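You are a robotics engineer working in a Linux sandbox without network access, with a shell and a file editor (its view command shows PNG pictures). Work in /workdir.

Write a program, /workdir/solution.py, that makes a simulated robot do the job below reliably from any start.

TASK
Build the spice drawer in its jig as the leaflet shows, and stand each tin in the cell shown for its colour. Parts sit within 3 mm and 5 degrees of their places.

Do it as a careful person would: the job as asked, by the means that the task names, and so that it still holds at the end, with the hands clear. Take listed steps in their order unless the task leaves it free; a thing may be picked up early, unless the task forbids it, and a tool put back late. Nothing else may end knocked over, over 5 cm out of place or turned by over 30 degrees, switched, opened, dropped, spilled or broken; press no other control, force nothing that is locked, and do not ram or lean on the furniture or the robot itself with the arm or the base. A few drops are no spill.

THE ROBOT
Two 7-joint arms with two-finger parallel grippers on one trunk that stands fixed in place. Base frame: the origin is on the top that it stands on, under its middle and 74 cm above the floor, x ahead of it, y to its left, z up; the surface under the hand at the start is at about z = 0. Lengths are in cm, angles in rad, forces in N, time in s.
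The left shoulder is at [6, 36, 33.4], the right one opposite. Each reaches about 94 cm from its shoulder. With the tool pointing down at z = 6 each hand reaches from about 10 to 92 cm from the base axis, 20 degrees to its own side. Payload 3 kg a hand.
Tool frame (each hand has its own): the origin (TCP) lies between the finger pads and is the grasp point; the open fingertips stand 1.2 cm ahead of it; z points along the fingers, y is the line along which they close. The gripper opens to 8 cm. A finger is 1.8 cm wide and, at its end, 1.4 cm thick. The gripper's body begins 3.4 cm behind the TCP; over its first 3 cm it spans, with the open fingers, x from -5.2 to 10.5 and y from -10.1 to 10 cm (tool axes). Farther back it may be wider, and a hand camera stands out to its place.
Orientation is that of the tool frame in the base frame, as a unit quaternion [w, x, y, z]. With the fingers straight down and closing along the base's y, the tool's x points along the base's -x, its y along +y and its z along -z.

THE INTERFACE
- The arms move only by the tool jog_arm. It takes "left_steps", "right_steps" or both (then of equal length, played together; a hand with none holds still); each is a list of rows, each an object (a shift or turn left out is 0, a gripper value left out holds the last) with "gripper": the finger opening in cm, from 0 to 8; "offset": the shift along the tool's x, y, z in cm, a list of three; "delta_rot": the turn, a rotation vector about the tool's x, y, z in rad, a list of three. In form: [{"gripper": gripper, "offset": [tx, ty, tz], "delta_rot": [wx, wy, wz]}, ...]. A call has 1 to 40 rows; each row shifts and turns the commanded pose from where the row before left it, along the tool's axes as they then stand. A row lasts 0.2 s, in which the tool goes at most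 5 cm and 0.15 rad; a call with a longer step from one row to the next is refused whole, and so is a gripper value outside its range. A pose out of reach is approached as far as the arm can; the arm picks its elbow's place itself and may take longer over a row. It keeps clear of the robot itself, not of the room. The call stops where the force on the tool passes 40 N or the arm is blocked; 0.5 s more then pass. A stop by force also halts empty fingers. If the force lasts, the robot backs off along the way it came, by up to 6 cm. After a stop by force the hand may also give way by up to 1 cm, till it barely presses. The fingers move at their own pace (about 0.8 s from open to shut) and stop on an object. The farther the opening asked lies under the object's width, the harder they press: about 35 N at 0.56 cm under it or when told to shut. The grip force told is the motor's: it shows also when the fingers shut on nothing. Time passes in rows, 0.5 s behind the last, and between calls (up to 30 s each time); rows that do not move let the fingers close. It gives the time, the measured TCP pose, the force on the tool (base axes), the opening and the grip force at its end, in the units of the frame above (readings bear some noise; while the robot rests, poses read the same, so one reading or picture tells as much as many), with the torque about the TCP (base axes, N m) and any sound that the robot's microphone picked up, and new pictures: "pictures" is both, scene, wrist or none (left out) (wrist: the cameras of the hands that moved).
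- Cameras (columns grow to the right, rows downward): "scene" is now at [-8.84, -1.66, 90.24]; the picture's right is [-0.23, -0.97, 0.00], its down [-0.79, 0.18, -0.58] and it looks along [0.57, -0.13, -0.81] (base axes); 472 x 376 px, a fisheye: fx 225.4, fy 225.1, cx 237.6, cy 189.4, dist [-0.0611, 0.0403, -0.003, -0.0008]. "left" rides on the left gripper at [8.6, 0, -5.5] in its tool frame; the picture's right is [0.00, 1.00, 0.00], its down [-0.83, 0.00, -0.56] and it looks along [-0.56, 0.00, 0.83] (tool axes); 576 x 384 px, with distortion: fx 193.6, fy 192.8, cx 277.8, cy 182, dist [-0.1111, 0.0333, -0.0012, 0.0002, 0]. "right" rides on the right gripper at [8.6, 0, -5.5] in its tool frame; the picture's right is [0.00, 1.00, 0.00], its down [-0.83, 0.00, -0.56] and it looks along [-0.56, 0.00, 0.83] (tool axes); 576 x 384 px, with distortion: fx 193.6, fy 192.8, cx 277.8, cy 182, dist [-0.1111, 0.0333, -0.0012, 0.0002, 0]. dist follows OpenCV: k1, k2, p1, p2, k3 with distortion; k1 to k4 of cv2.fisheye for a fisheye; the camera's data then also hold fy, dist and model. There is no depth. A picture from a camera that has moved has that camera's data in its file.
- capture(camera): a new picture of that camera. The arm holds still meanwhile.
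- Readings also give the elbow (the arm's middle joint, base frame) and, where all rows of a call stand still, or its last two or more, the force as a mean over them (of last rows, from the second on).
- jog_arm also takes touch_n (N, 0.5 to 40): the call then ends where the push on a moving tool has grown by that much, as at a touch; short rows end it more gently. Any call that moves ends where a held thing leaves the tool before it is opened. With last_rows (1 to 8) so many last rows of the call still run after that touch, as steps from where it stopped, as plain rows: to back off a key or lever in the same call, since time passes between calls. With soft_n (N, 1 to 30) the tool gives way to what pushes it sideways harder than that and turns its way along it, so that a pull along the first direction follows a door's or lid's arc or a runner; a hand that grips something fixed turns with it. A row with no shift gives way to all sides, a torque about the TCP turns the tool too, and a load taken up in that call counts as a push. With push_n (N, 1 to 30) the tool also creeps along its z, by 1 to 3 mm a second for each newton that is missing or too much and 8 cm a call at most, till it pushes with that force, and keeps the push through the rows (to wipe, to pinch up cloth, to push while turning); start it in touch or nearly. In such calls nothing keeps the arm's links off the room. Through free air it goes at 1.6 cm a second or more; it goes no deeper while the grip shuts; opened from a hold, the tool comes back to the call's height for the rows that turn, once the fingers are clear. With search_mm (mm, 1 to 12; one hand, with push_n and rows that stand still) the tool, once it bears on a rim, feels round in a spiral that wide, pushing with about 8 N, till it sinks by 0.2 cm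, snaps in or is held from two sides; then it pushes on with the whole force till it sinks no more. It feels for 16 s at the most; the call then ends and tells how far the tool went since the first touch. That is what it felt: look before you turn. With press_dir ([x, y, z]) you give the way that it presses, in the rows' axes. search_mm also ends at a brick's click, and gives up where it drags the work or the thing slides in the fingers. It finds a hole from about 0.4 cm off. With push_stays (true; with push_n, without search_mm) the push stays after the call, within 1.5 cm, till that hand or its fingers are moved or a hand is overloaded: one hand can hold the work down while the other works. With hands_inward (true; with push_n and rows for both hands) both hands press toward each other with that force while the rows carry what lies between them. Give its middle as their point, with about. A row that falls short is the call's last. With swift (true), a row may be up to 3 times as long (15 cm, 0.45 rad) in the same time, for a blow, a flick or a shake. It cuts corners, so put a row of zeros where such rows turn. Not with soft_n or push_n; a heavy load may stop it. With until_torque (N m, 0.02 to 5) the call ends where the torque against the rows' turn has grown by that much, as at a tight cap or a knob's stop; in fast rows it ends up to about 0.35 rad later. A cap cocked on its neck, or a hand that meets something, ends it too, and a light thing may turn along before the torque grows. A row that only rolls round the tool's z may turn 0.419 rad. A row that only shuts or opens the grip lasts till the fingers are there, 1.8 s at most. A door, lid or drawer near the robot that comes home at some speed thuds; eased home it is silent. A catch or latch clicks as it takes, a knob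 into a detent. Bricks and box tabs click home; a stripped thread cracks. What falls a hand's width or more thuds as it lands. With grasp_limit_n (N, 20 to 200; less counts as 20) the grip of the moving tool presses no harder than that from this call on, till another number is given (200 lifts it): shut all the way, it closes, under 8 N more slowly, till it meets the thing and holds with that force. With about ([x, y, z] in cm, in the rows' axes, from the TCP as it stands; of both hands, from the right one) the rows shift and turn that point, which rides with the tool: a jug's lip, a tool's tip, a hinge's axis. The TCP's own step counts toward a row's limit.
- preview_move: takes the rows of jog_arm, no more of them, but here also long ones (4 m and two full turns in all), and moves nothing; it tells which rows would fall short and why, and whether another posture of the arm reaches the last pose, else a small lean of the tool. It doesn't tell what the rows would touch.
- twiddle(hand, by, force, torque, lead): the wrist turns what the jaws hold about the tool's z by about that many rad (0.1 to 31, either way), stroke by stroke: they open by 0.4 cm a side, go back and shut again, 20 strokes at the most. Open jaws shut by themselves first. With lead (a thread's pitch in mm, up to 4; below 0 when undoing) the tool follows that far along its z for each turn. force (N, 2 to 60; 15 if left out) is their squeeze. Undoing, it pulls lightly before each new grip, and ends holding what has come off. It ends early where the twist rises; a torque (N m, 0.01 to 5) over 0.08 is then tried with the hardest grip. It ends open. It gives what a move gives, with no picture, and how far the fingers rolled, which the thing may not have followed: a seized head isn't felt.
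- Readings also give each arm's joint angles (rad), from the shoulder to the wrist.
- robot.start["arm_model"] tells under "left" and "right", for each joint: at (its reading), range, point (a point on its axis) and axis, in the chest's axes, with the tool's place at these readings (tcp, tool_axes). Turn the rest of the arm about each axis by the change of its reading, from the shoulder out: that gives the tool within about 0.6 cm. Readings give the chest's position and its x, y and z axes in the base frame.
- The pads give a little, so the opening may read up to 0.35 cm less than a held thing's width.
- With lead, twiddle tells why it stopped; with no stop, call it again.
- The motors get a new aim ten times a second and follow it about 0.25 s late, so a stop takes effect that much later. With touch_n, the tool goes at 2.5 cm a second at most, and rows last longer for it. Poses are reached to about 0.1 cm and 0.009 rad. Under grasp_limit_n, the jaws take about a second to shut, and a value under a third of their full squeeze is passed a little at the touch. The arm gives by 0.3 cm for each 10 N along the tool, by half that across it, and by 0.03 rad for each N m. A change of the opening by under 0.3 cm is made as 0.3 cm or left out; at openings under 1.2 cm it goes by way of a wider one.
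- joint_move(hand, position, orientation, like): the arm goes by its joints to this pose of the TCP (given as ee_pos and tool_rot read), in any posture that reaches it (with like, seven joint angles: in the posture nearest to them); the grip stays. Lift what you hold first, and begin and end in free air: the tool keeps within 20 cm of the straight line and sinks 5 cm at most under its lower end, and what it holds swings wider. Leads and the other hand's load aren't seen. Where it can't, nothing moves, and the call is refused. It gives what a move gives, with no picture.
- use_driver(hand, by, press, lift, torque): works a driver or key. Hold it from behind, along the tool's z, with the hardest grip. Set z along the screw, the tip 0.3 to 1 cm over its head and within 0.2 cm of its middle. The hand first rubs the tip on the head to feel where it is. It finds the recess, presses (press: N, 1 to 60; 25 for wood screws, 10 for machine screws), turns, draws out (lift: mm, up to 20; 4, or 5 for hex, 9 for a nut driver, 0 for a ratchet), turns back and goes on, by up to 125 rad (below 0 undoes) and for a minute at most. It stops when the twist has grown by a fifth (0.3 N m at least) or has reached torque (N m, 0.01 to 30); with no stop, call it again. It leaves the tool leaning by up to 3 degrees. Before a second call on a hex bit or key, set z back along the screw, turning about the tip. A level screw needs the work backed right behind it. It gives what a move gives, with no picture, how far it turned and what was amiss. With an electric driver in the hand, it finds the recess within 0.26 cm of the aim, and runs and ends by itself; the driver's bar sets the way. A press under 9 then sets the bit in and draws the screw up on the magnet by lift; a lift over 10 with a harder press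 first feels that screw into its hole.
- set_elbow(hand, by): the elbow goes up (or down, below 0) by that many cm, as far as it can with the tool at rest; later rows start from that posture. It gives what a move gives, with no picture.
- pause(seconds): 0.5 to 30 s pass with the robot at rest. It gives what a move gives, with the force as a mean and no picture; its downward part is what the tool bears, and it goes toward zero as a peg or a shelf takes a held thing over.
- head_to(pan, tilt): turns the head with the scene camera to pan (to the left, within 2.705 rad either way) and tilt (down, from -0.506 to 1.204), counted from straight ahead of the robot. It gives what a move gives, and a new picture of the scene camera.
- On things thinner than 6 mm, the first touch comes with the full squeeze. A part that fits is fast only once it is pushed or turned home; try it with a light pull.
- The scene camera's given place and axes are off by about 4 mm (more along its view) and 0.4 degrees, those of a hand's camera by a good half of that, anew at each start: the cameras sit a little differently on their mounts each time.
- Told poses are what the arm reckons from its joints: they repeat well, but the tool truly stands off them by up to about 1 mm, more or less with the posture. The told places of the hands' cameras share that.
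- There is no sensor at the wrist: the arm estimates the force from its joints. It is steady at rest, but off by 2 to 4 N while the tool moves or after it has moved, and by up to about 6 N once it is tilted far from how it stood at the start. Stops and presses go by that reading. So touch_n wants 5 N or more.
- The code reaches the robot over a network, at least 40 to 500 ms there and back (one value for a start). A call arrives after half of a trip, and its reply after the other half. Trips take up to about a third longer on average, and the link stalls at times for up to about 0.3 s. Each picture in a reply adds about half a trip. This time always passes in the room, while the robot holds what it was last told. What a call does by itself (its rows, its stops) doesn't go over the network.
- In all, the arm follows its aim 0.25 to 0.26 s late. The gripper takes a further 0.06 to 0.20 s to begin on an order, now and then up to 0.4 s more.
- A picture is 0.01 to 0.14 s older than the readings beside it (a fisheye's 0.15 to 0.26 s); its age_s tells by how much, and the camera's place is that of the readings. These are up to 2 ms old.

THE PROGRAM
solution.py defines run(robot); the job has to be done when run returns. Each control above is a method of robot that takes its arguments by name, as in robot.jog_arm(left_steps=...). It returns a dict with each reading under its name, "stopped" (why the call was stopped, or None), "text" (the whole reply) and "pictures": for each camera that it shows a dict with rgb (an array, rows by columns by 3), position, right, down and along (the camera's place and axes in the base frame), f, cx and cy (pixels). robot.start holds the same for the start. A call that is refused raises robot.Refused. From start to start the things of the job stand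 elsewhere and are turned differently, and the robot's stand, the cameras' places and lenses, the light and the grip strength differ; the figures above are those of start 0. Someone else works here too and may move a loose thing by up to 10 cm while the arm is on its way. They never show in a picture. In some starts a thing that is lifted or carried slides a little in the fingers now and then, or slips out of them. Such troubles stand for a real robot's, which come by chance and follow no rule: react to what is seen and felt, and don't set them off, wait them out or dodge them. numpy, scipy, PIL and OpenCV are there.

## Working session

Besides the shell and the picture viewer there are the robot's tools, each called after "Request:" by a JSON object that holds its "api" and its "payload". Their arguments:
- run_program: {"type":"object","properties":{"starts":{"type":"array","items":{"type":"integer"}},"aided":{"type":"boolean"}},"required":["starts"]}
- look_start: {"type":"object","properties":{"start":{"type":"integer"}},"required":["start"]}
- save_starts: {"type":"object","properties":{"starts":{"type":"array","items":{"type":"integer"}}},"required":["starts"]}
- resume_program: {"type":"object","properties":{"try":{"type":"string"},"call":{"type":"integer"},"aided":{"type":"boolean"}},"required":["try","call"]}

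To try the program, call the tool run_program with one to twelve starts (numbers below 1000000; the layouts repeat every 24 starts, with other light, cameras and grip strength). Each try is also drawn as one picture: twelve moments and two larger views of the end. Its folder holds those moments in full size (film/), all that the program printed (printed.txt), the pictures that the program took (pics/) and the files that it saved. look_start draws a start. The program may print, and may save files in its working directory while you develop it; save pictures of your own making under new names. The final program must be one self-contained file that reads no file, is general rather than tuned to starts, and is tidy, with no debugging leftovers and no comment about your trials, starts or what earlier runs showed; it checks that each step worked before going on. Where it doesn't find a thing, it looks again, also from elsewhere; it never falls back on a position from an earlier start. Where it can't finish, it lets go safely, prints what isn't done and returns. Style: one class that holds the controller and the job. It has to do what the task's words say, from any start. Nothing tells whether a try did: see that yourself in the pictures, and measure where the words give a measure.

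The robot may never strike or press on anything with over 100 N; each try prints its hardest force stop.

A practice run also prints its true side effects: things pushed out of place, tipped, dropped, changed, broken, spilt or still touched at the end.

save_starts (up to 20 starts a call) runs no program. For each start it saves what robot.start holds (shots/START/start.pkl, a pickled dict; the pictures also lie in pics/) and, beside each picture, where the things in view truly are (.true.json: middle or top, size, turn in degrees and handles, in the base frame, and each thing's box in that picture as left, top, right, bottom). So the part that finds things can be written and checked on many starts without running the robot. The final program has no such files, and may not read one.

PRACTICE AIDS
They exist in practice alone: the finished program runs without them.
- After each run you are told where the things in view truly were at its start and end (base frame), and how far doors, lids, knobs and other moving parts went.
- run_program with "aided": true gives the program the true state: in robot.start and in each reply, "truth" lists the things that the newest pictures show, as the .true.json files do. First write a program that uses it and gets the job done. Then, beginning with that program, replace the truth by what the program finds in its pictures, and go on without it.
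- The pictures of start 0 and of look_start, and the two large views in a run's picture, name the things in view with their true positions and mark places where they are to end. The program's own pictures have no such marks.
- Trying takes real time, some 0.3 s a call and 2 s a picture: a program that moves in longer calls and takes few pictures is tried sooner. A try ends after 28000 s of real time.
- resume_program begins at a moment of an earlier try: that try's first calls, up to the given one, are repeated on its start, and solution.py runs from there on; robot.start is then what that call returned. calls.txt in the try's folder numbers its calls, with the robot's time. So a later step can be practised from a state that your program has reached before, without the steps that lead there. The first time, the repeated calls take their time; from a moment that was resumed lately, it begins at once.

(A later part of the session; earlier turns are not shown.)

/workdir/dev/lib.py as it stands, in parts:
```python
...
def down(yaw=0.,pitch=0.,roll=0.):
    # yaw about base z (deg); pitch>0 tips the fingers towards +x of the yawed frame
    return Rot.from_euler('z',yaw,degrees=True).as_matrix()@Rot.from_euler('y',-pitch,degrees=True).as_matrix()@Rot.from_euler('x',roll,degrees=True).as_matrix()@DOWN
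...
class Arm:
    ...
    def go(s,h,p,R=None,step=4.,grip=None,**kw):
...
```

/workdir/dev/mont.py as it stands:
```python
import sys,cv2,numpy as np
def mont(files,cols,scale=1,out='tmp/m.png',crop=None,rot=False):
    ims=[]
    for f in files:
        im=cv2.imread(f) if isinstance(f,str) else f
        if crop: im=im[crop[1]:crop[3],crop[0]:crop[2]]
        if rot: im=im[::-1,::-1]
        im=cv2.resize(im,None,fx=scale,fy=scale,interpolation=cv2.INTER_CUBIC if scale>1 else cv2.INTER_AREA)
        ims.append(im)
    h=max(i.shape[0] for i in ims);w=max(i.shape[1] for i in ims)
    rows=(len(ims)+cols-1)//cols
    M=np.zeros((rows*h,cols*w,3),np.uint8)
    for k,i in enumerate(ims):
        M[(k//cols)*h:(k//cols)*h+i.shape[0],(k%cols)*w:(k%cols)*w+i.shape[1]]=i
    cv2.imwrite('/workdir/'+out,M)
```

View /workdir/tmp/m1.png

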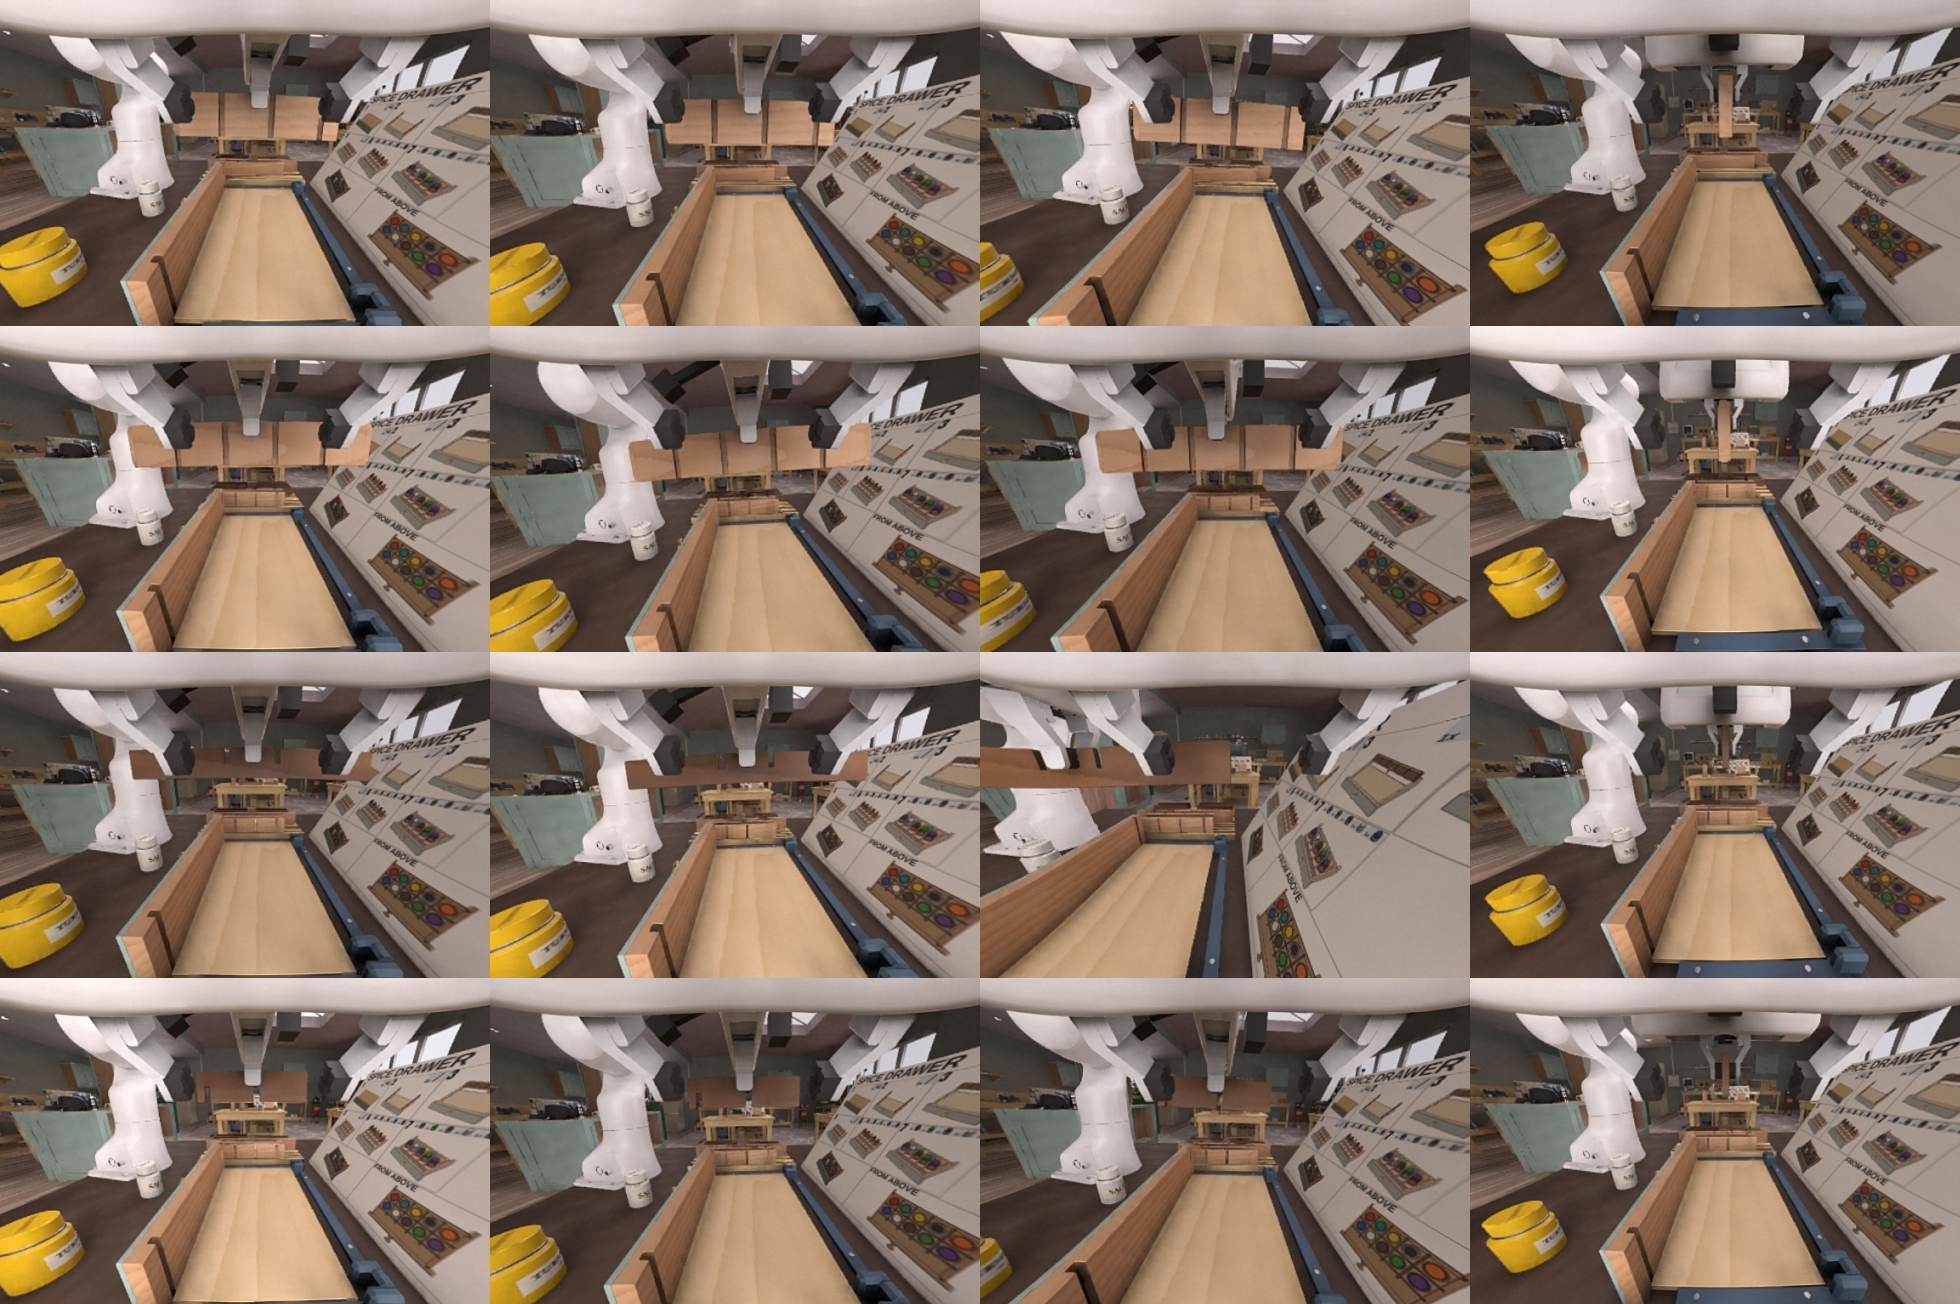

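View /workdir/tmp/m2.png

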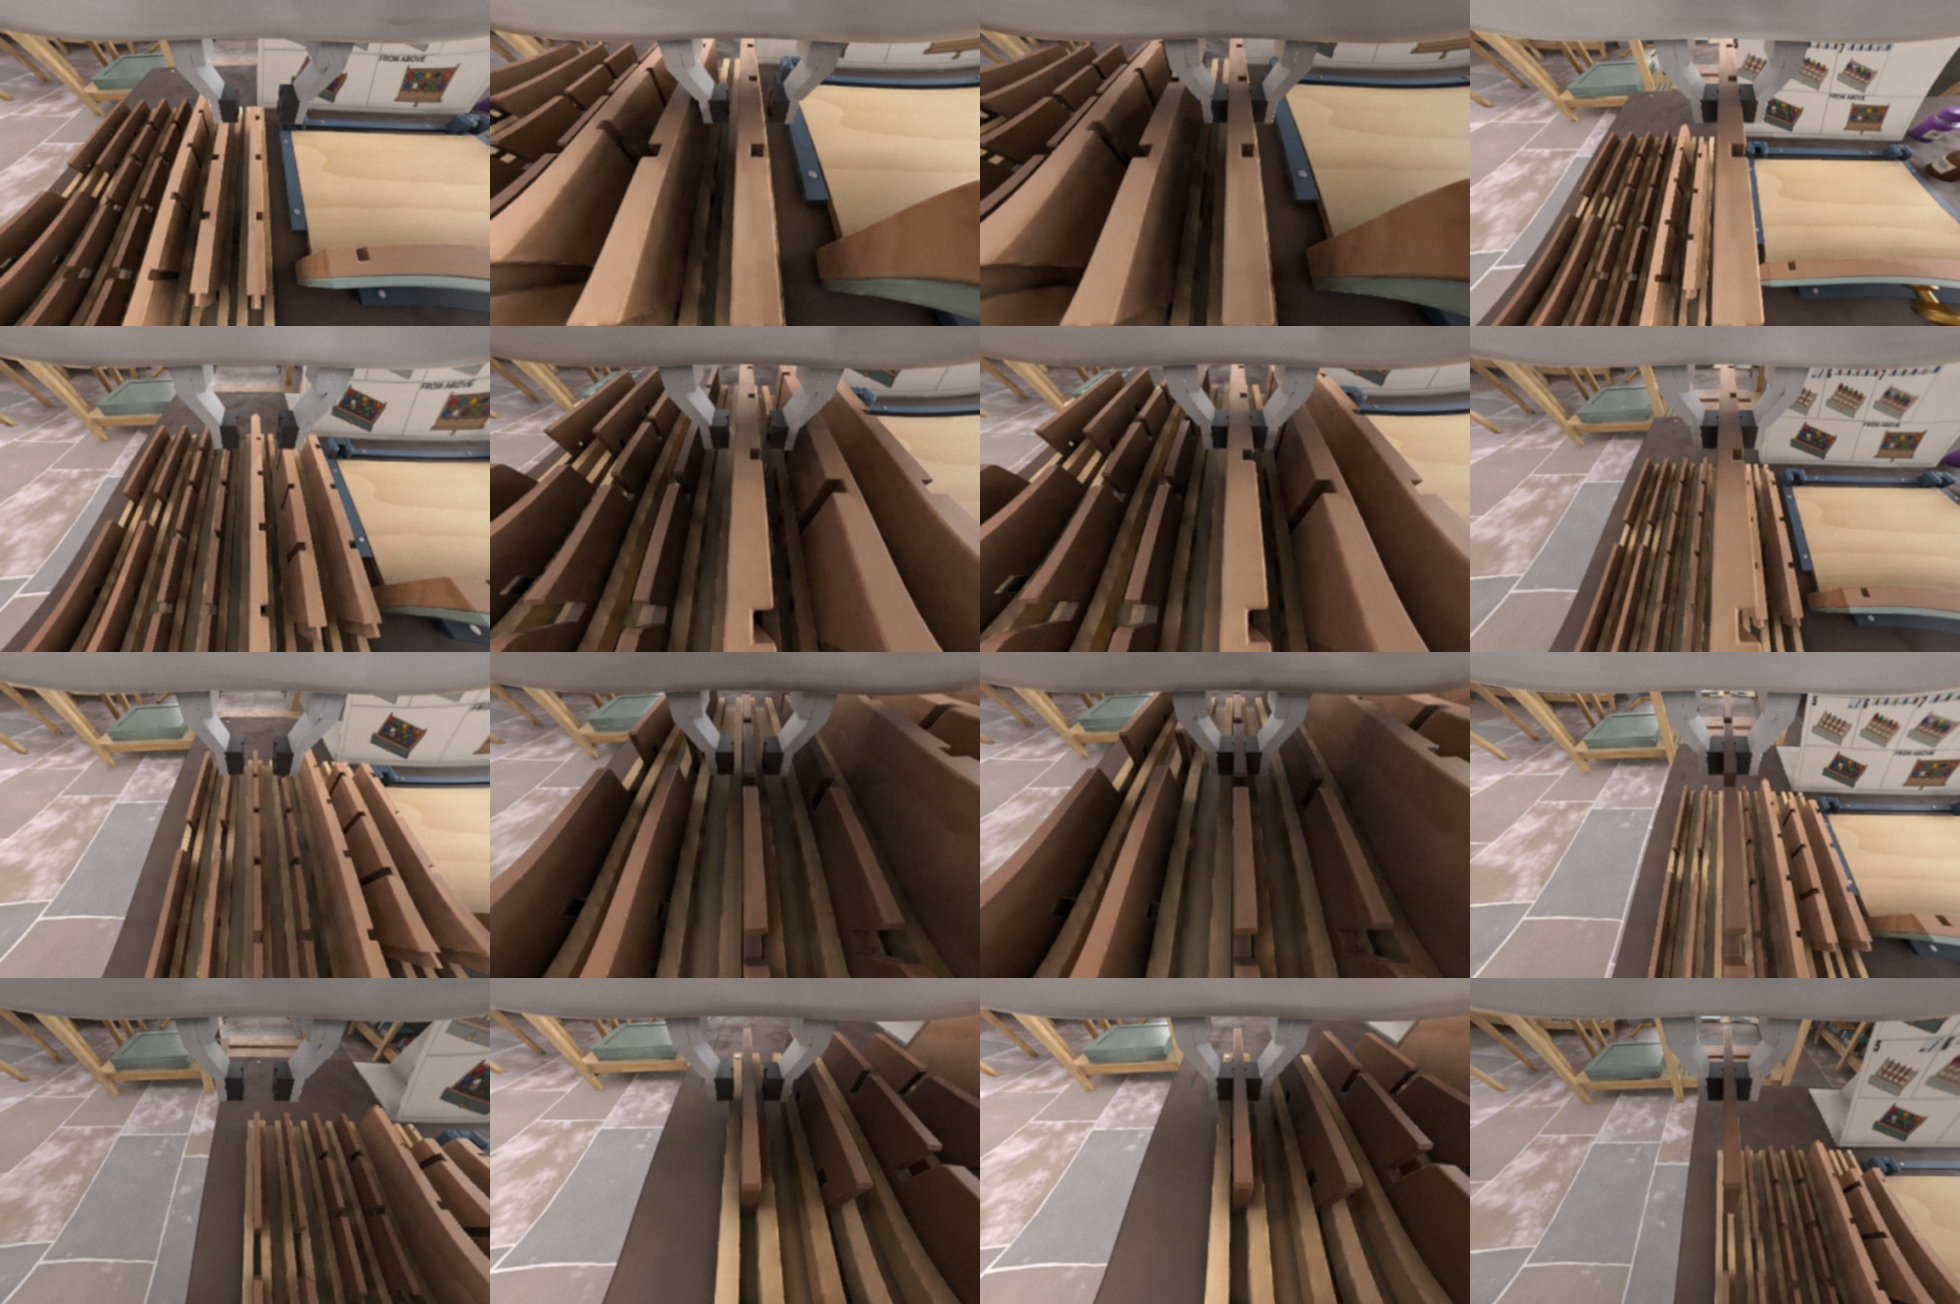

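```bash
cd /workdir; python3 -c "
import sys,glob; sys.path.insert(0,'dev')
from mont import *
P='runs/005_start0/pics/'
def cr(n,x0,y0,x1,y1,g=1.0):
    im=cv2.imread(P+n+'.png')[::-1,::-1]
    return np.clip(im[y0:y1,x0:x1]*g,0,255).astype(np.uint8)
mont([cr('012_right',170,90,400,190),cr('034_right',150,100,380,200),cr('059_right',100,80,330,180,1.8),cr('082_right',190,80,420,180,2)],2,4.2,'tmp/m1.png')
mont([cr('016_right',265,70,335,185),cr('039_right',265,70,335,185),cr('064_right',265,70,335,185,1.8),cr('087_right',265,70,335,185,1.8)]+[cr(n+'_left',250,80,360,195,1.8) for n in ['004','005','027','029']],4,4.4,'tmp/m2.png')
"
```

```text
(no output)
```

View /workdir/tmp/m1.png

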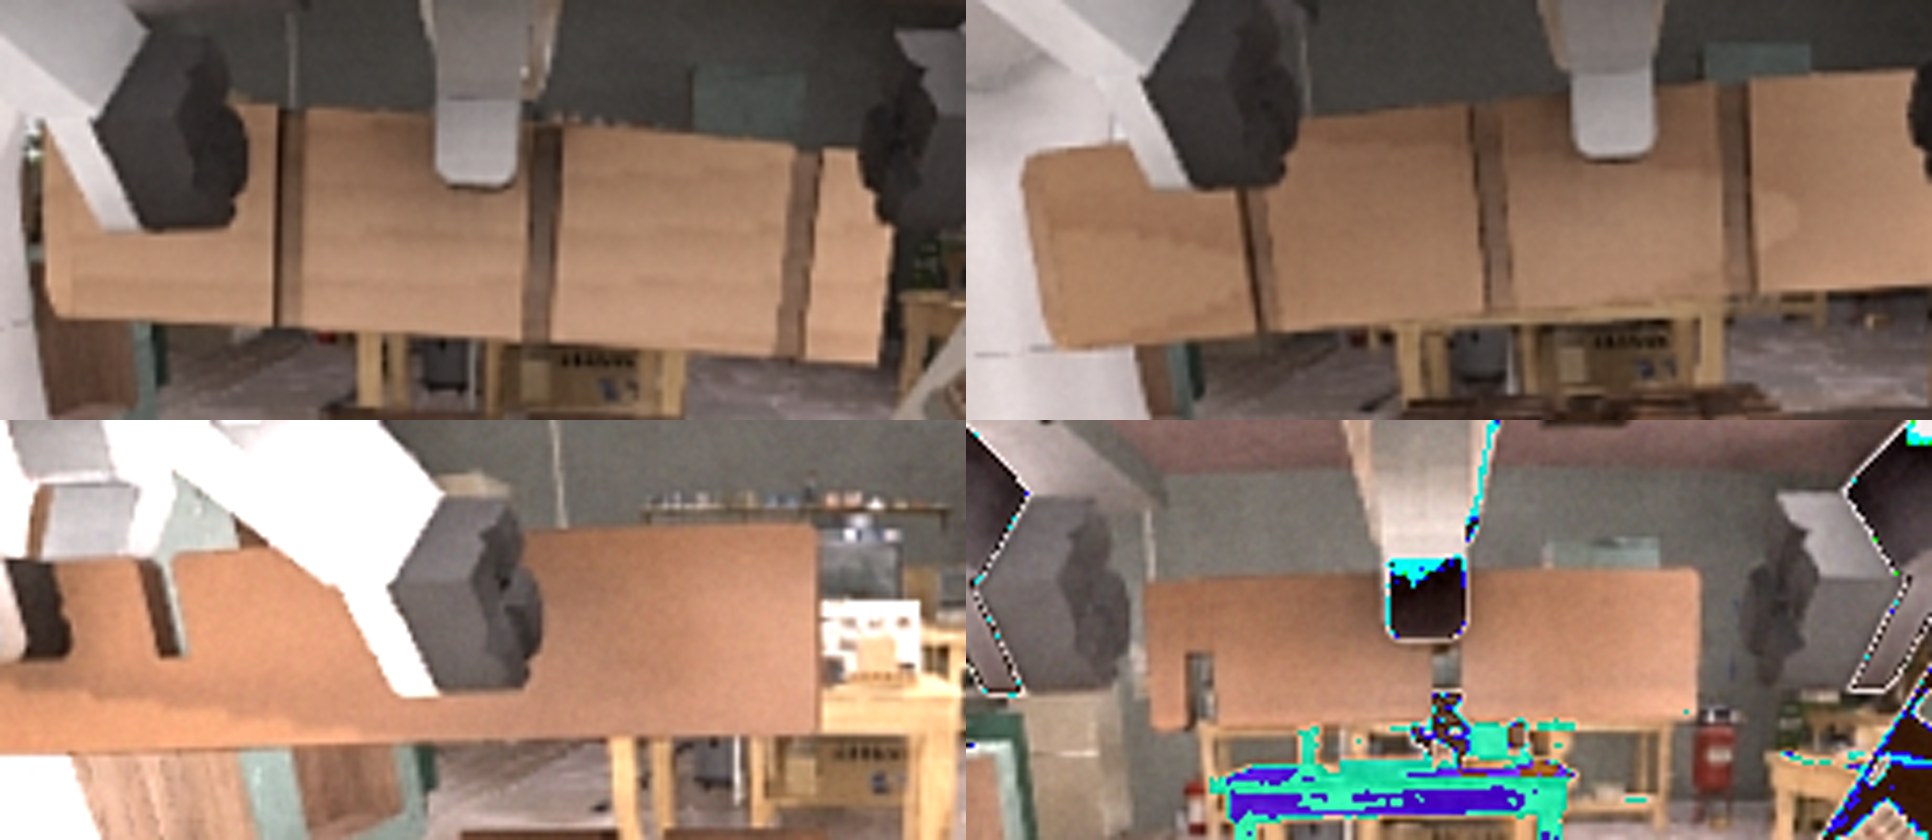

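View /workdir/tmp/m2.png

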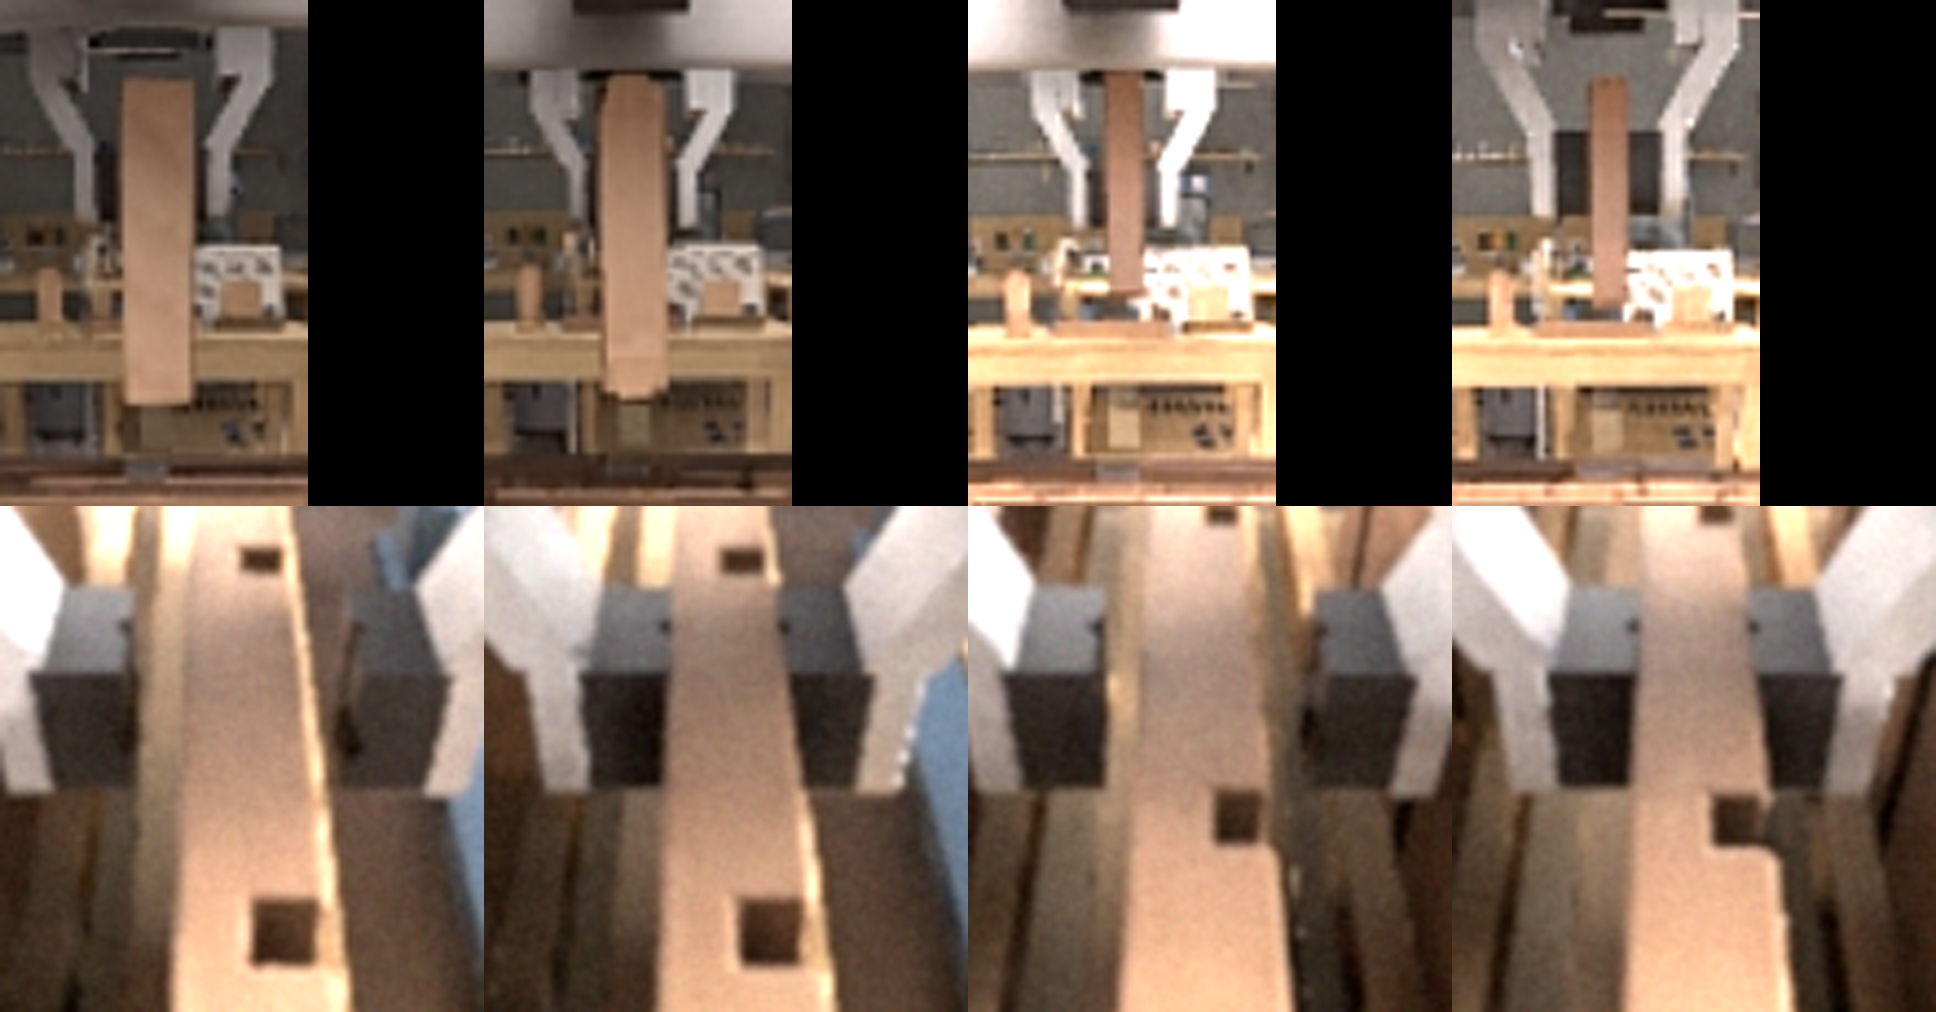

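```bash
cd /workdir; cat > dev/e4.py <<'E'
def run(robot):
    A=Arm(robot)
    A.go('right',[45,-40,30],down(0,0))
    for (y,top,th,xs) in [(22.2,5.8,1.2,[42.0,38.3,32.6,27.2,25.5]),(25.9,5.8,1.2,[40.3,28.3,22.9,21.5]),(33.3,4.2,.6,[40.3,28.3,22.3]),(40.7,4.2,.6,[44,39.2,35.5])]:
        A.go('left',[xs[0]+8.6,y,12],down(),grip=th+1.2)
        for x in xs:
            A.go('left',[x+8.6,y,top-1.0],down(),step=1.5,pictures='wrist')
        A.go('left',[x+8.6,y,12],down())
    # side views of the tongues
    A.go('left',[33,27,12],down(),grip=0)
    A.go('left',[31,22.2,7.8],down(0,15),pictures='wrist')
    A.go('left',[30,25.9,7.8],down(0,15),pictures='wrist')
    A.go('left',[45,10,14],down(0,0))
    for y in [12.3,-18.3]:
        A.go('left',[38,y,14],down(0,0))
        A.go('left',[38,y,7.5],down(0,0),pictures='wrist')
        A.go('left',[38,y,14],down(0,0))
E
cat dev/lib.py dev/e4.py > solution.py
```

```text
(no output)
```

Request:
{"api": "run_program", "payload": {"starts": [6]}}

```text
start 6: the program ran to its end; ended at 60 s after 34 calls; force stops 8, the hardest at 55 N; side effects: none; picture: runs/006_start6/film.png
truly, at the start (base frame, cm): drawer side middle [37.1, 18.5, 3.2], turned 0.0 degrees; drawer side middle [37.1, 22.2, 3.2], turned 0.0 degrees; drawer back middle [37.5, 25.9, 3.2], turned 0.0 degrees; long divider middle [37.5, 29.6, 2.4], turned 0.0 degrees; long divider middle [37.5, 33.3, 2.4], turned 0.0 degrees; short divider middle [29.0, 37.0, 2.4], turned 0.0 degrees; short divider middle [29.0, 40.7, 2.4], turned 0.0 degrees; short divider middle [45.9, 37.0, 2.4], turned 0.0 degrees; short divider middle [45.9, 40.7, 2.4], turned 0.0 degrees; paprika tin middle [37.5, -55.6, 3.5], turned 14.0 degrees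; sage tin middle [48.4, -52.8, 3.5], turned 61.0 degrees; turmeric tin middle [9.8, -10.8, 3.5], turned 91.0 degrees; pepper tin middle [41.3, -32.2, 3.5], turned -156.0 degrees; mace tin middle [22.1, -47.5, 3.5], turned 97.0 degrees; juniper tin middle [20.7, -30.0, 3.5], turned -160.0 degrees; salt tin middle [29.1, -25.1, 3.5], turned -96.0 degrees
truly, at the end (base frame, cm): drawer side middle [37.1, 18.5, 3.2], turned 0.0 degrees; drawer side middle [37.1, 22.2, 3.2], turned 0.0 degrees; drawer back middle [37.7, 25.9, 3.2], turned 0.0 degrees; long divider middle [37.9, 29.6, 2.4], turned 0.0 degrees; long divider middle [37.5, 33.3, 2.4], turned 0.0 degrees; short divider middle [29.0, 40.7, 2.4], turned 0.0 degrees; short divider middle [45.9, 37.0, 2.4], turned 0.0 degrees; short divider middle [45.9, 40.7, 2.4], turned 0.0 degrees; paprika tin middle [37.5, -55.6, 3.5], turned 14.0 degrees; sage tin middle [48.4, -52.8, 3.5], turned 61.0 degrees; turmeric tin middle [9.8, -10.8, 3.5], turned 91.0 degrees; pepper tin middle [41.3, -32.2, 3.5], turned -156.0 degrees; mace tin middle [22.1, -47.5, 3.5], turned 97.0 degrees; juniper tin middle [20.7, -30.0, 3.5], turned -160.0 degrees; salt tin middle [29.1, -25.1, 3.5], turned -96.0 degrees; cloves tin middle [49.3, -33.8, 3.5], turned -171.0 degrees
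5.81 -6.14] [-0.052 -0.014 -0.024] t 34.9 F [2.7, -18.1, 8.3] w 3.0
STOPPED stopped in row 2 (left hand): the force on the tool passed its limit at 44 N (the readings are from after the stop); the commanded pose is now the measured one
left go [52.6 40.7 12. ] err [-18.52 -13.36  -6.26] [-0.052 -0.008 -0.03 ] t 36.1 F [-1.4, -5.0, -2.3] w 2.92
STOPPED stopped in row 3 (left hand): the force on the tool passed its limit at 44 N (the readings are from after the stop); the commanded pose is now the measured one
left go [52.6 40.7  3.2] err [-17.3  -13.14   2.37] [-0.062  0.    -0.042] t 37.6 F [-1.7, 0.8, -0.5] w 3.62
STOPPED stopped in row 3 (left hand): the force on the tool passed its limit at 40 N (the readings are from after the stop); the commanded pose is now the measured one
left go [47.8 40.7  3.2] err [-12.12 -12.75   2.37] [-0.06   0.002 -0.048] t 39.2 F [-0.3, -2.2, 0.2] w 4.18
STOPPED stopped in row 3 (left hand): the force on the tool passed its limit at 55 N (the readings are from after the stop); the commanded pose is now the measured one
left go [44.1 40.7  3.2] err [ -8.03 -12.38   1.98] [-0.07   0.004 -0.06 ] t 40.8 F [-0.9, -5.1, -2.2] w 5.08
STOPPED stopped in row 2 (left hand): the force on the tool passed its limit at 40 N (the readings are from after the stop); the commanded pose is now the measured one
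left go [44.1 40.7 12. ] err [ -7.6  -11.91  -6.3 ] [-0.072  0.008 -0.07 ] t 42.2 F [0.5, -3.6, -1.0] w 5.88
left go [33. 27. 12.] err [-0.02 -0.01 -0.02] [ 0.002 -0.002 -0.002] t 44.4 F [-0.7, 0.9, -0.7] w 0.0
left go [31.  22.2  7.8] err [ 0.01 -0.06  0.05] [ 0.006  -0.0011  0.0008] t 46.4 F [-0.7, 0.1, 0.5] w 0.0
left go [30.  25.9  7.8] err [ 0.06  0.06 -0.05] [-0.0059  0.0032 -0.0008] t 47.7 F [-0.3, 0.7, 0.0] w 0.0
left go [45. 10. 14.] err [-0.11 -0.01 -0.01] [0.008 0.004 0.002] t 50.0 F [-1.1, 0.5, -0.5] w 0.0
left go [38.  12.3 14. ] err [ 0.02  0.01 -0.06] [-0.01  -0.004  0.   ] t 51.4 F [0.3, 0.6, -0.4] w 0.0
left go [38.  12.3  7.5] err [0.06 0.02 0.03] [0.002 0.    0.   ] t 52.7 F [-1.1, 0.5, 0.1] w 0.0
left go [38.  12.3 14. ] err [-0.1  -0.03 -0.05] [ 0.002 -0.002  0.   ] t 54.2 F [-1.6, -0.2, -0.6] w 0.0
left go [ 38.  -18.3  14. ] err [-0.03  0.01 -0.08] [0.006 0.    0.002] t 56.8 F [-1.3, 0.2, -1.3] w 0.0
left go [ 38.  -18.3   7.5] err [ 0.07 -0.01  0.11] [-0.006  0.     0.   ] t 58.1 F [-0.5, -0.3, -0.1] w 0.0
left go [ 38.  -18.3  14. ] err [-0.1   0.02 -0.06] [ 0.002 -0.002  0.   ] t 59.6 F [-0.4, 0.1, -1.0] w 0.0
```

```bash
cd /workdir; cut -c1-150 runs/006_start6/printed.txt | head -32; python3 -c "
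import sys,glob; sys.path.insert(0,'dev')
from mont import *
F=sorted(glob.glob('runs/006_start6/pics/*_left.png'))[1:]
print([f[-12:-9] for f in F])
mont(F[:9]+F[-4:-1],3,1.15,'tmp/m2.png',rot=True)
"
```

```text
right go [ 45. -40.  30.] err [-0.12 -0.08  0.04] [ 0.004 -0.002  0.   ] t 2.1 F [2.3, 0.6, 0.5] w 8.0
left go [50.6 22.2 12. ] err [-0.05  0.01  0.  ] [ 0.002  0.    -0.002] t 4.0 F [-0.4, -0.2, 0.5] w 2.44
left go [50.6 22.2  4.8] err [ 0.02 -0.02 -0.05] [0. 0. 0.] t 6.0 F [-0.8, 0.2, 0.3] w 2.44
left go [46.9 22.2  4.8] err [0.02 0.01 0.01] [ 0.    -0.002  0.   ] t 7.7 F [-0.1, 0.1, -0.5] w 2.44
left go [41.2 22.2  4.8] err [ 0.   -0.01  0.11] [ 0.    -0.002  0.   ] t 9.6 F [-1.0, -0.7, -0.4] w 2.44
left go [35.8 22.2  4.8] err [-0.03  0.12 -0.02] [-0.002  0.004  0.   ] t 11.6 F [-1.0, 0.9, -0.3] w 2.44
left go [34.1 22.2  4.8] err [ 0.   -0.09  0.03] [-0.002  0.004  0.   ] t 13.1 F [-0.5, -1.0, -1.0] w 2.44
left go [34.1 22.2 12. ] err [-0.1  -0.03 -0.01] [-0.002 -0.004  0.   ] t 14.7 F [-0.3, 0.9, -1.4] w 2.44
left go [48.9 25.9 12. ] err [0.13 0.02 0.03] [0.006 0.002 0.   ] t 16.6 F [-1.2, -1.4, -0.1] w 2.44
left go [48.9 25.9  4.8] err [-0.02 -0.01 -0.08] [ 0.    -0.002  0.   ] t 18.6 F [-1.2, -1.3, -0.7] w 2.44
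left go [36.9 25.9  4.8] err [-0.04 -0.05  0.02] [ 0.    -0.004  0.   ] t 21.3 F [0.0, -1.2, -1.1] w 2.44
left go [31.5 25.9  4.8] err [ 0.01 -0.02  0.04] [0.    0.006 0.002] t 23.5 F [-0.4, -0.4, -0.1] w 2.44
left go [30.1 25.9  4.8] err [ 0.05 -0.02  0.03] [ 0.    -0.004  0.002] t 24.8 F [0.2, -0.3, -1.2] w 2.44
left go [30.1 25.9 12. ] err [ 0.05  0.   -6.91] [ 0.    -0.004  0.002] t 26.2 F [0.7, -0.6, -1.0] w 2.44
left go [48.9 33.3 12. ] err [-18.05  -7.08  -6.68] [ 0.    -0.004  0.002] t 28.0 F [-0.5, -0.8, -0.7] w 1.84
STOPPED stopped in row 5 (left hand): the force on the tool passed its limit at 42 N (the readings are from after the stop); the commanded pose is now
left go [48.9 33.3  3.2] err [-14.39  -6.42   1.46] [-0.022  0.008 -0.01 ] t 29.8 F [-0.9, -0.4, -0.9] w 2.52
STOPPED stopped in row 2 (left hand): the force on the tool passed its limit at 45 N (the readings are from after the stop); the commanded pose is now
left go [36.9 33.3  3.2] err [-2.4  -6.38  1.45] [-0.028  0.008 -0.014] t 31.3 F [-1.9, -3.1, 0.0] w 2.52
STOPPED stopped in row 3 (left hand): the force on the tool passed its limit at 55 N (the readings are from after the stop); the commanded pose is now
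left go [30.9 33.3  3.2] err [ 3.54 -6.34  1.51] [-0.046 -0.012 -0.024] t 32.8 F [-0.8, -5.1, 1.4] w 2.52
left go [30.9 33.3 12. ] err [ 3.23 -5.81 -6.14] [-0.052 -0.014 -0.024] t 34.9 F [2.7, -18.1, 8.3] w 3.0
STOPPED stopped in row 2 (left hand): the force on the tool passed its limit at 44 N (the readings are from after the stop); the commanded pose is now
left go [52.6 40.7 12. ] err [-18.52 -13.36  -6.26] [-0.052 -0.008 -0.03 ] t 36.1 F [-1.4, -5.0, -2.3] w 2.92
STOPPED stopped in row 3 (left hand): the force on the tool passed its limit at 44 N (the readings are from after the stop); the commanded pose is now
left go [52.6 40.7  3.2] err [-17.3  -13.14   2.37] [-0.062  0.    -0.042] t 37.6 F [-1.7, 0.8, -0.5] w 3.62
STOPPED stopped in row 3 (left hand): the force on the tool passed its limit at 40 N (the readings are from after the stop); the commanded pose is now
left go [47.8 40.7  3.2] err [-12.12 -12.75   2.37] [-0.06   0.002 -0.048] t 39.2 F [-0.3, -2.2, 0.2] w 4.18
STOPPED stopped in row 3 (left hand): the force on the tool passed its limit at 55 N (the readings are from after the stop); the commanded pose is now
left go [44.1 40.7  3.2] err [ -8.03 -12.38   1.98] [-0.07   0.004 -0.06 ] t 40.8 F [-0.9, -5.1, -2.2] w 5.08
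STOPPED stopped in row 2 (left hand): the force on the tool passed its limit at 40 N (the readings are from after the stop); the commanded pose is now
left go [44.1 40.7 12. ] err [ -7.6  -11.91  -6.3 ] [-0.072  0.008 -0.07 ] t 42.2 F [0.5, -3.6, -1.0] w 5.88
['003', '005', '006', '007', '009', '013', '014', '015', '017', '020', '022', '023', '027', '028', '029', '033', '035', '038', '042']
```

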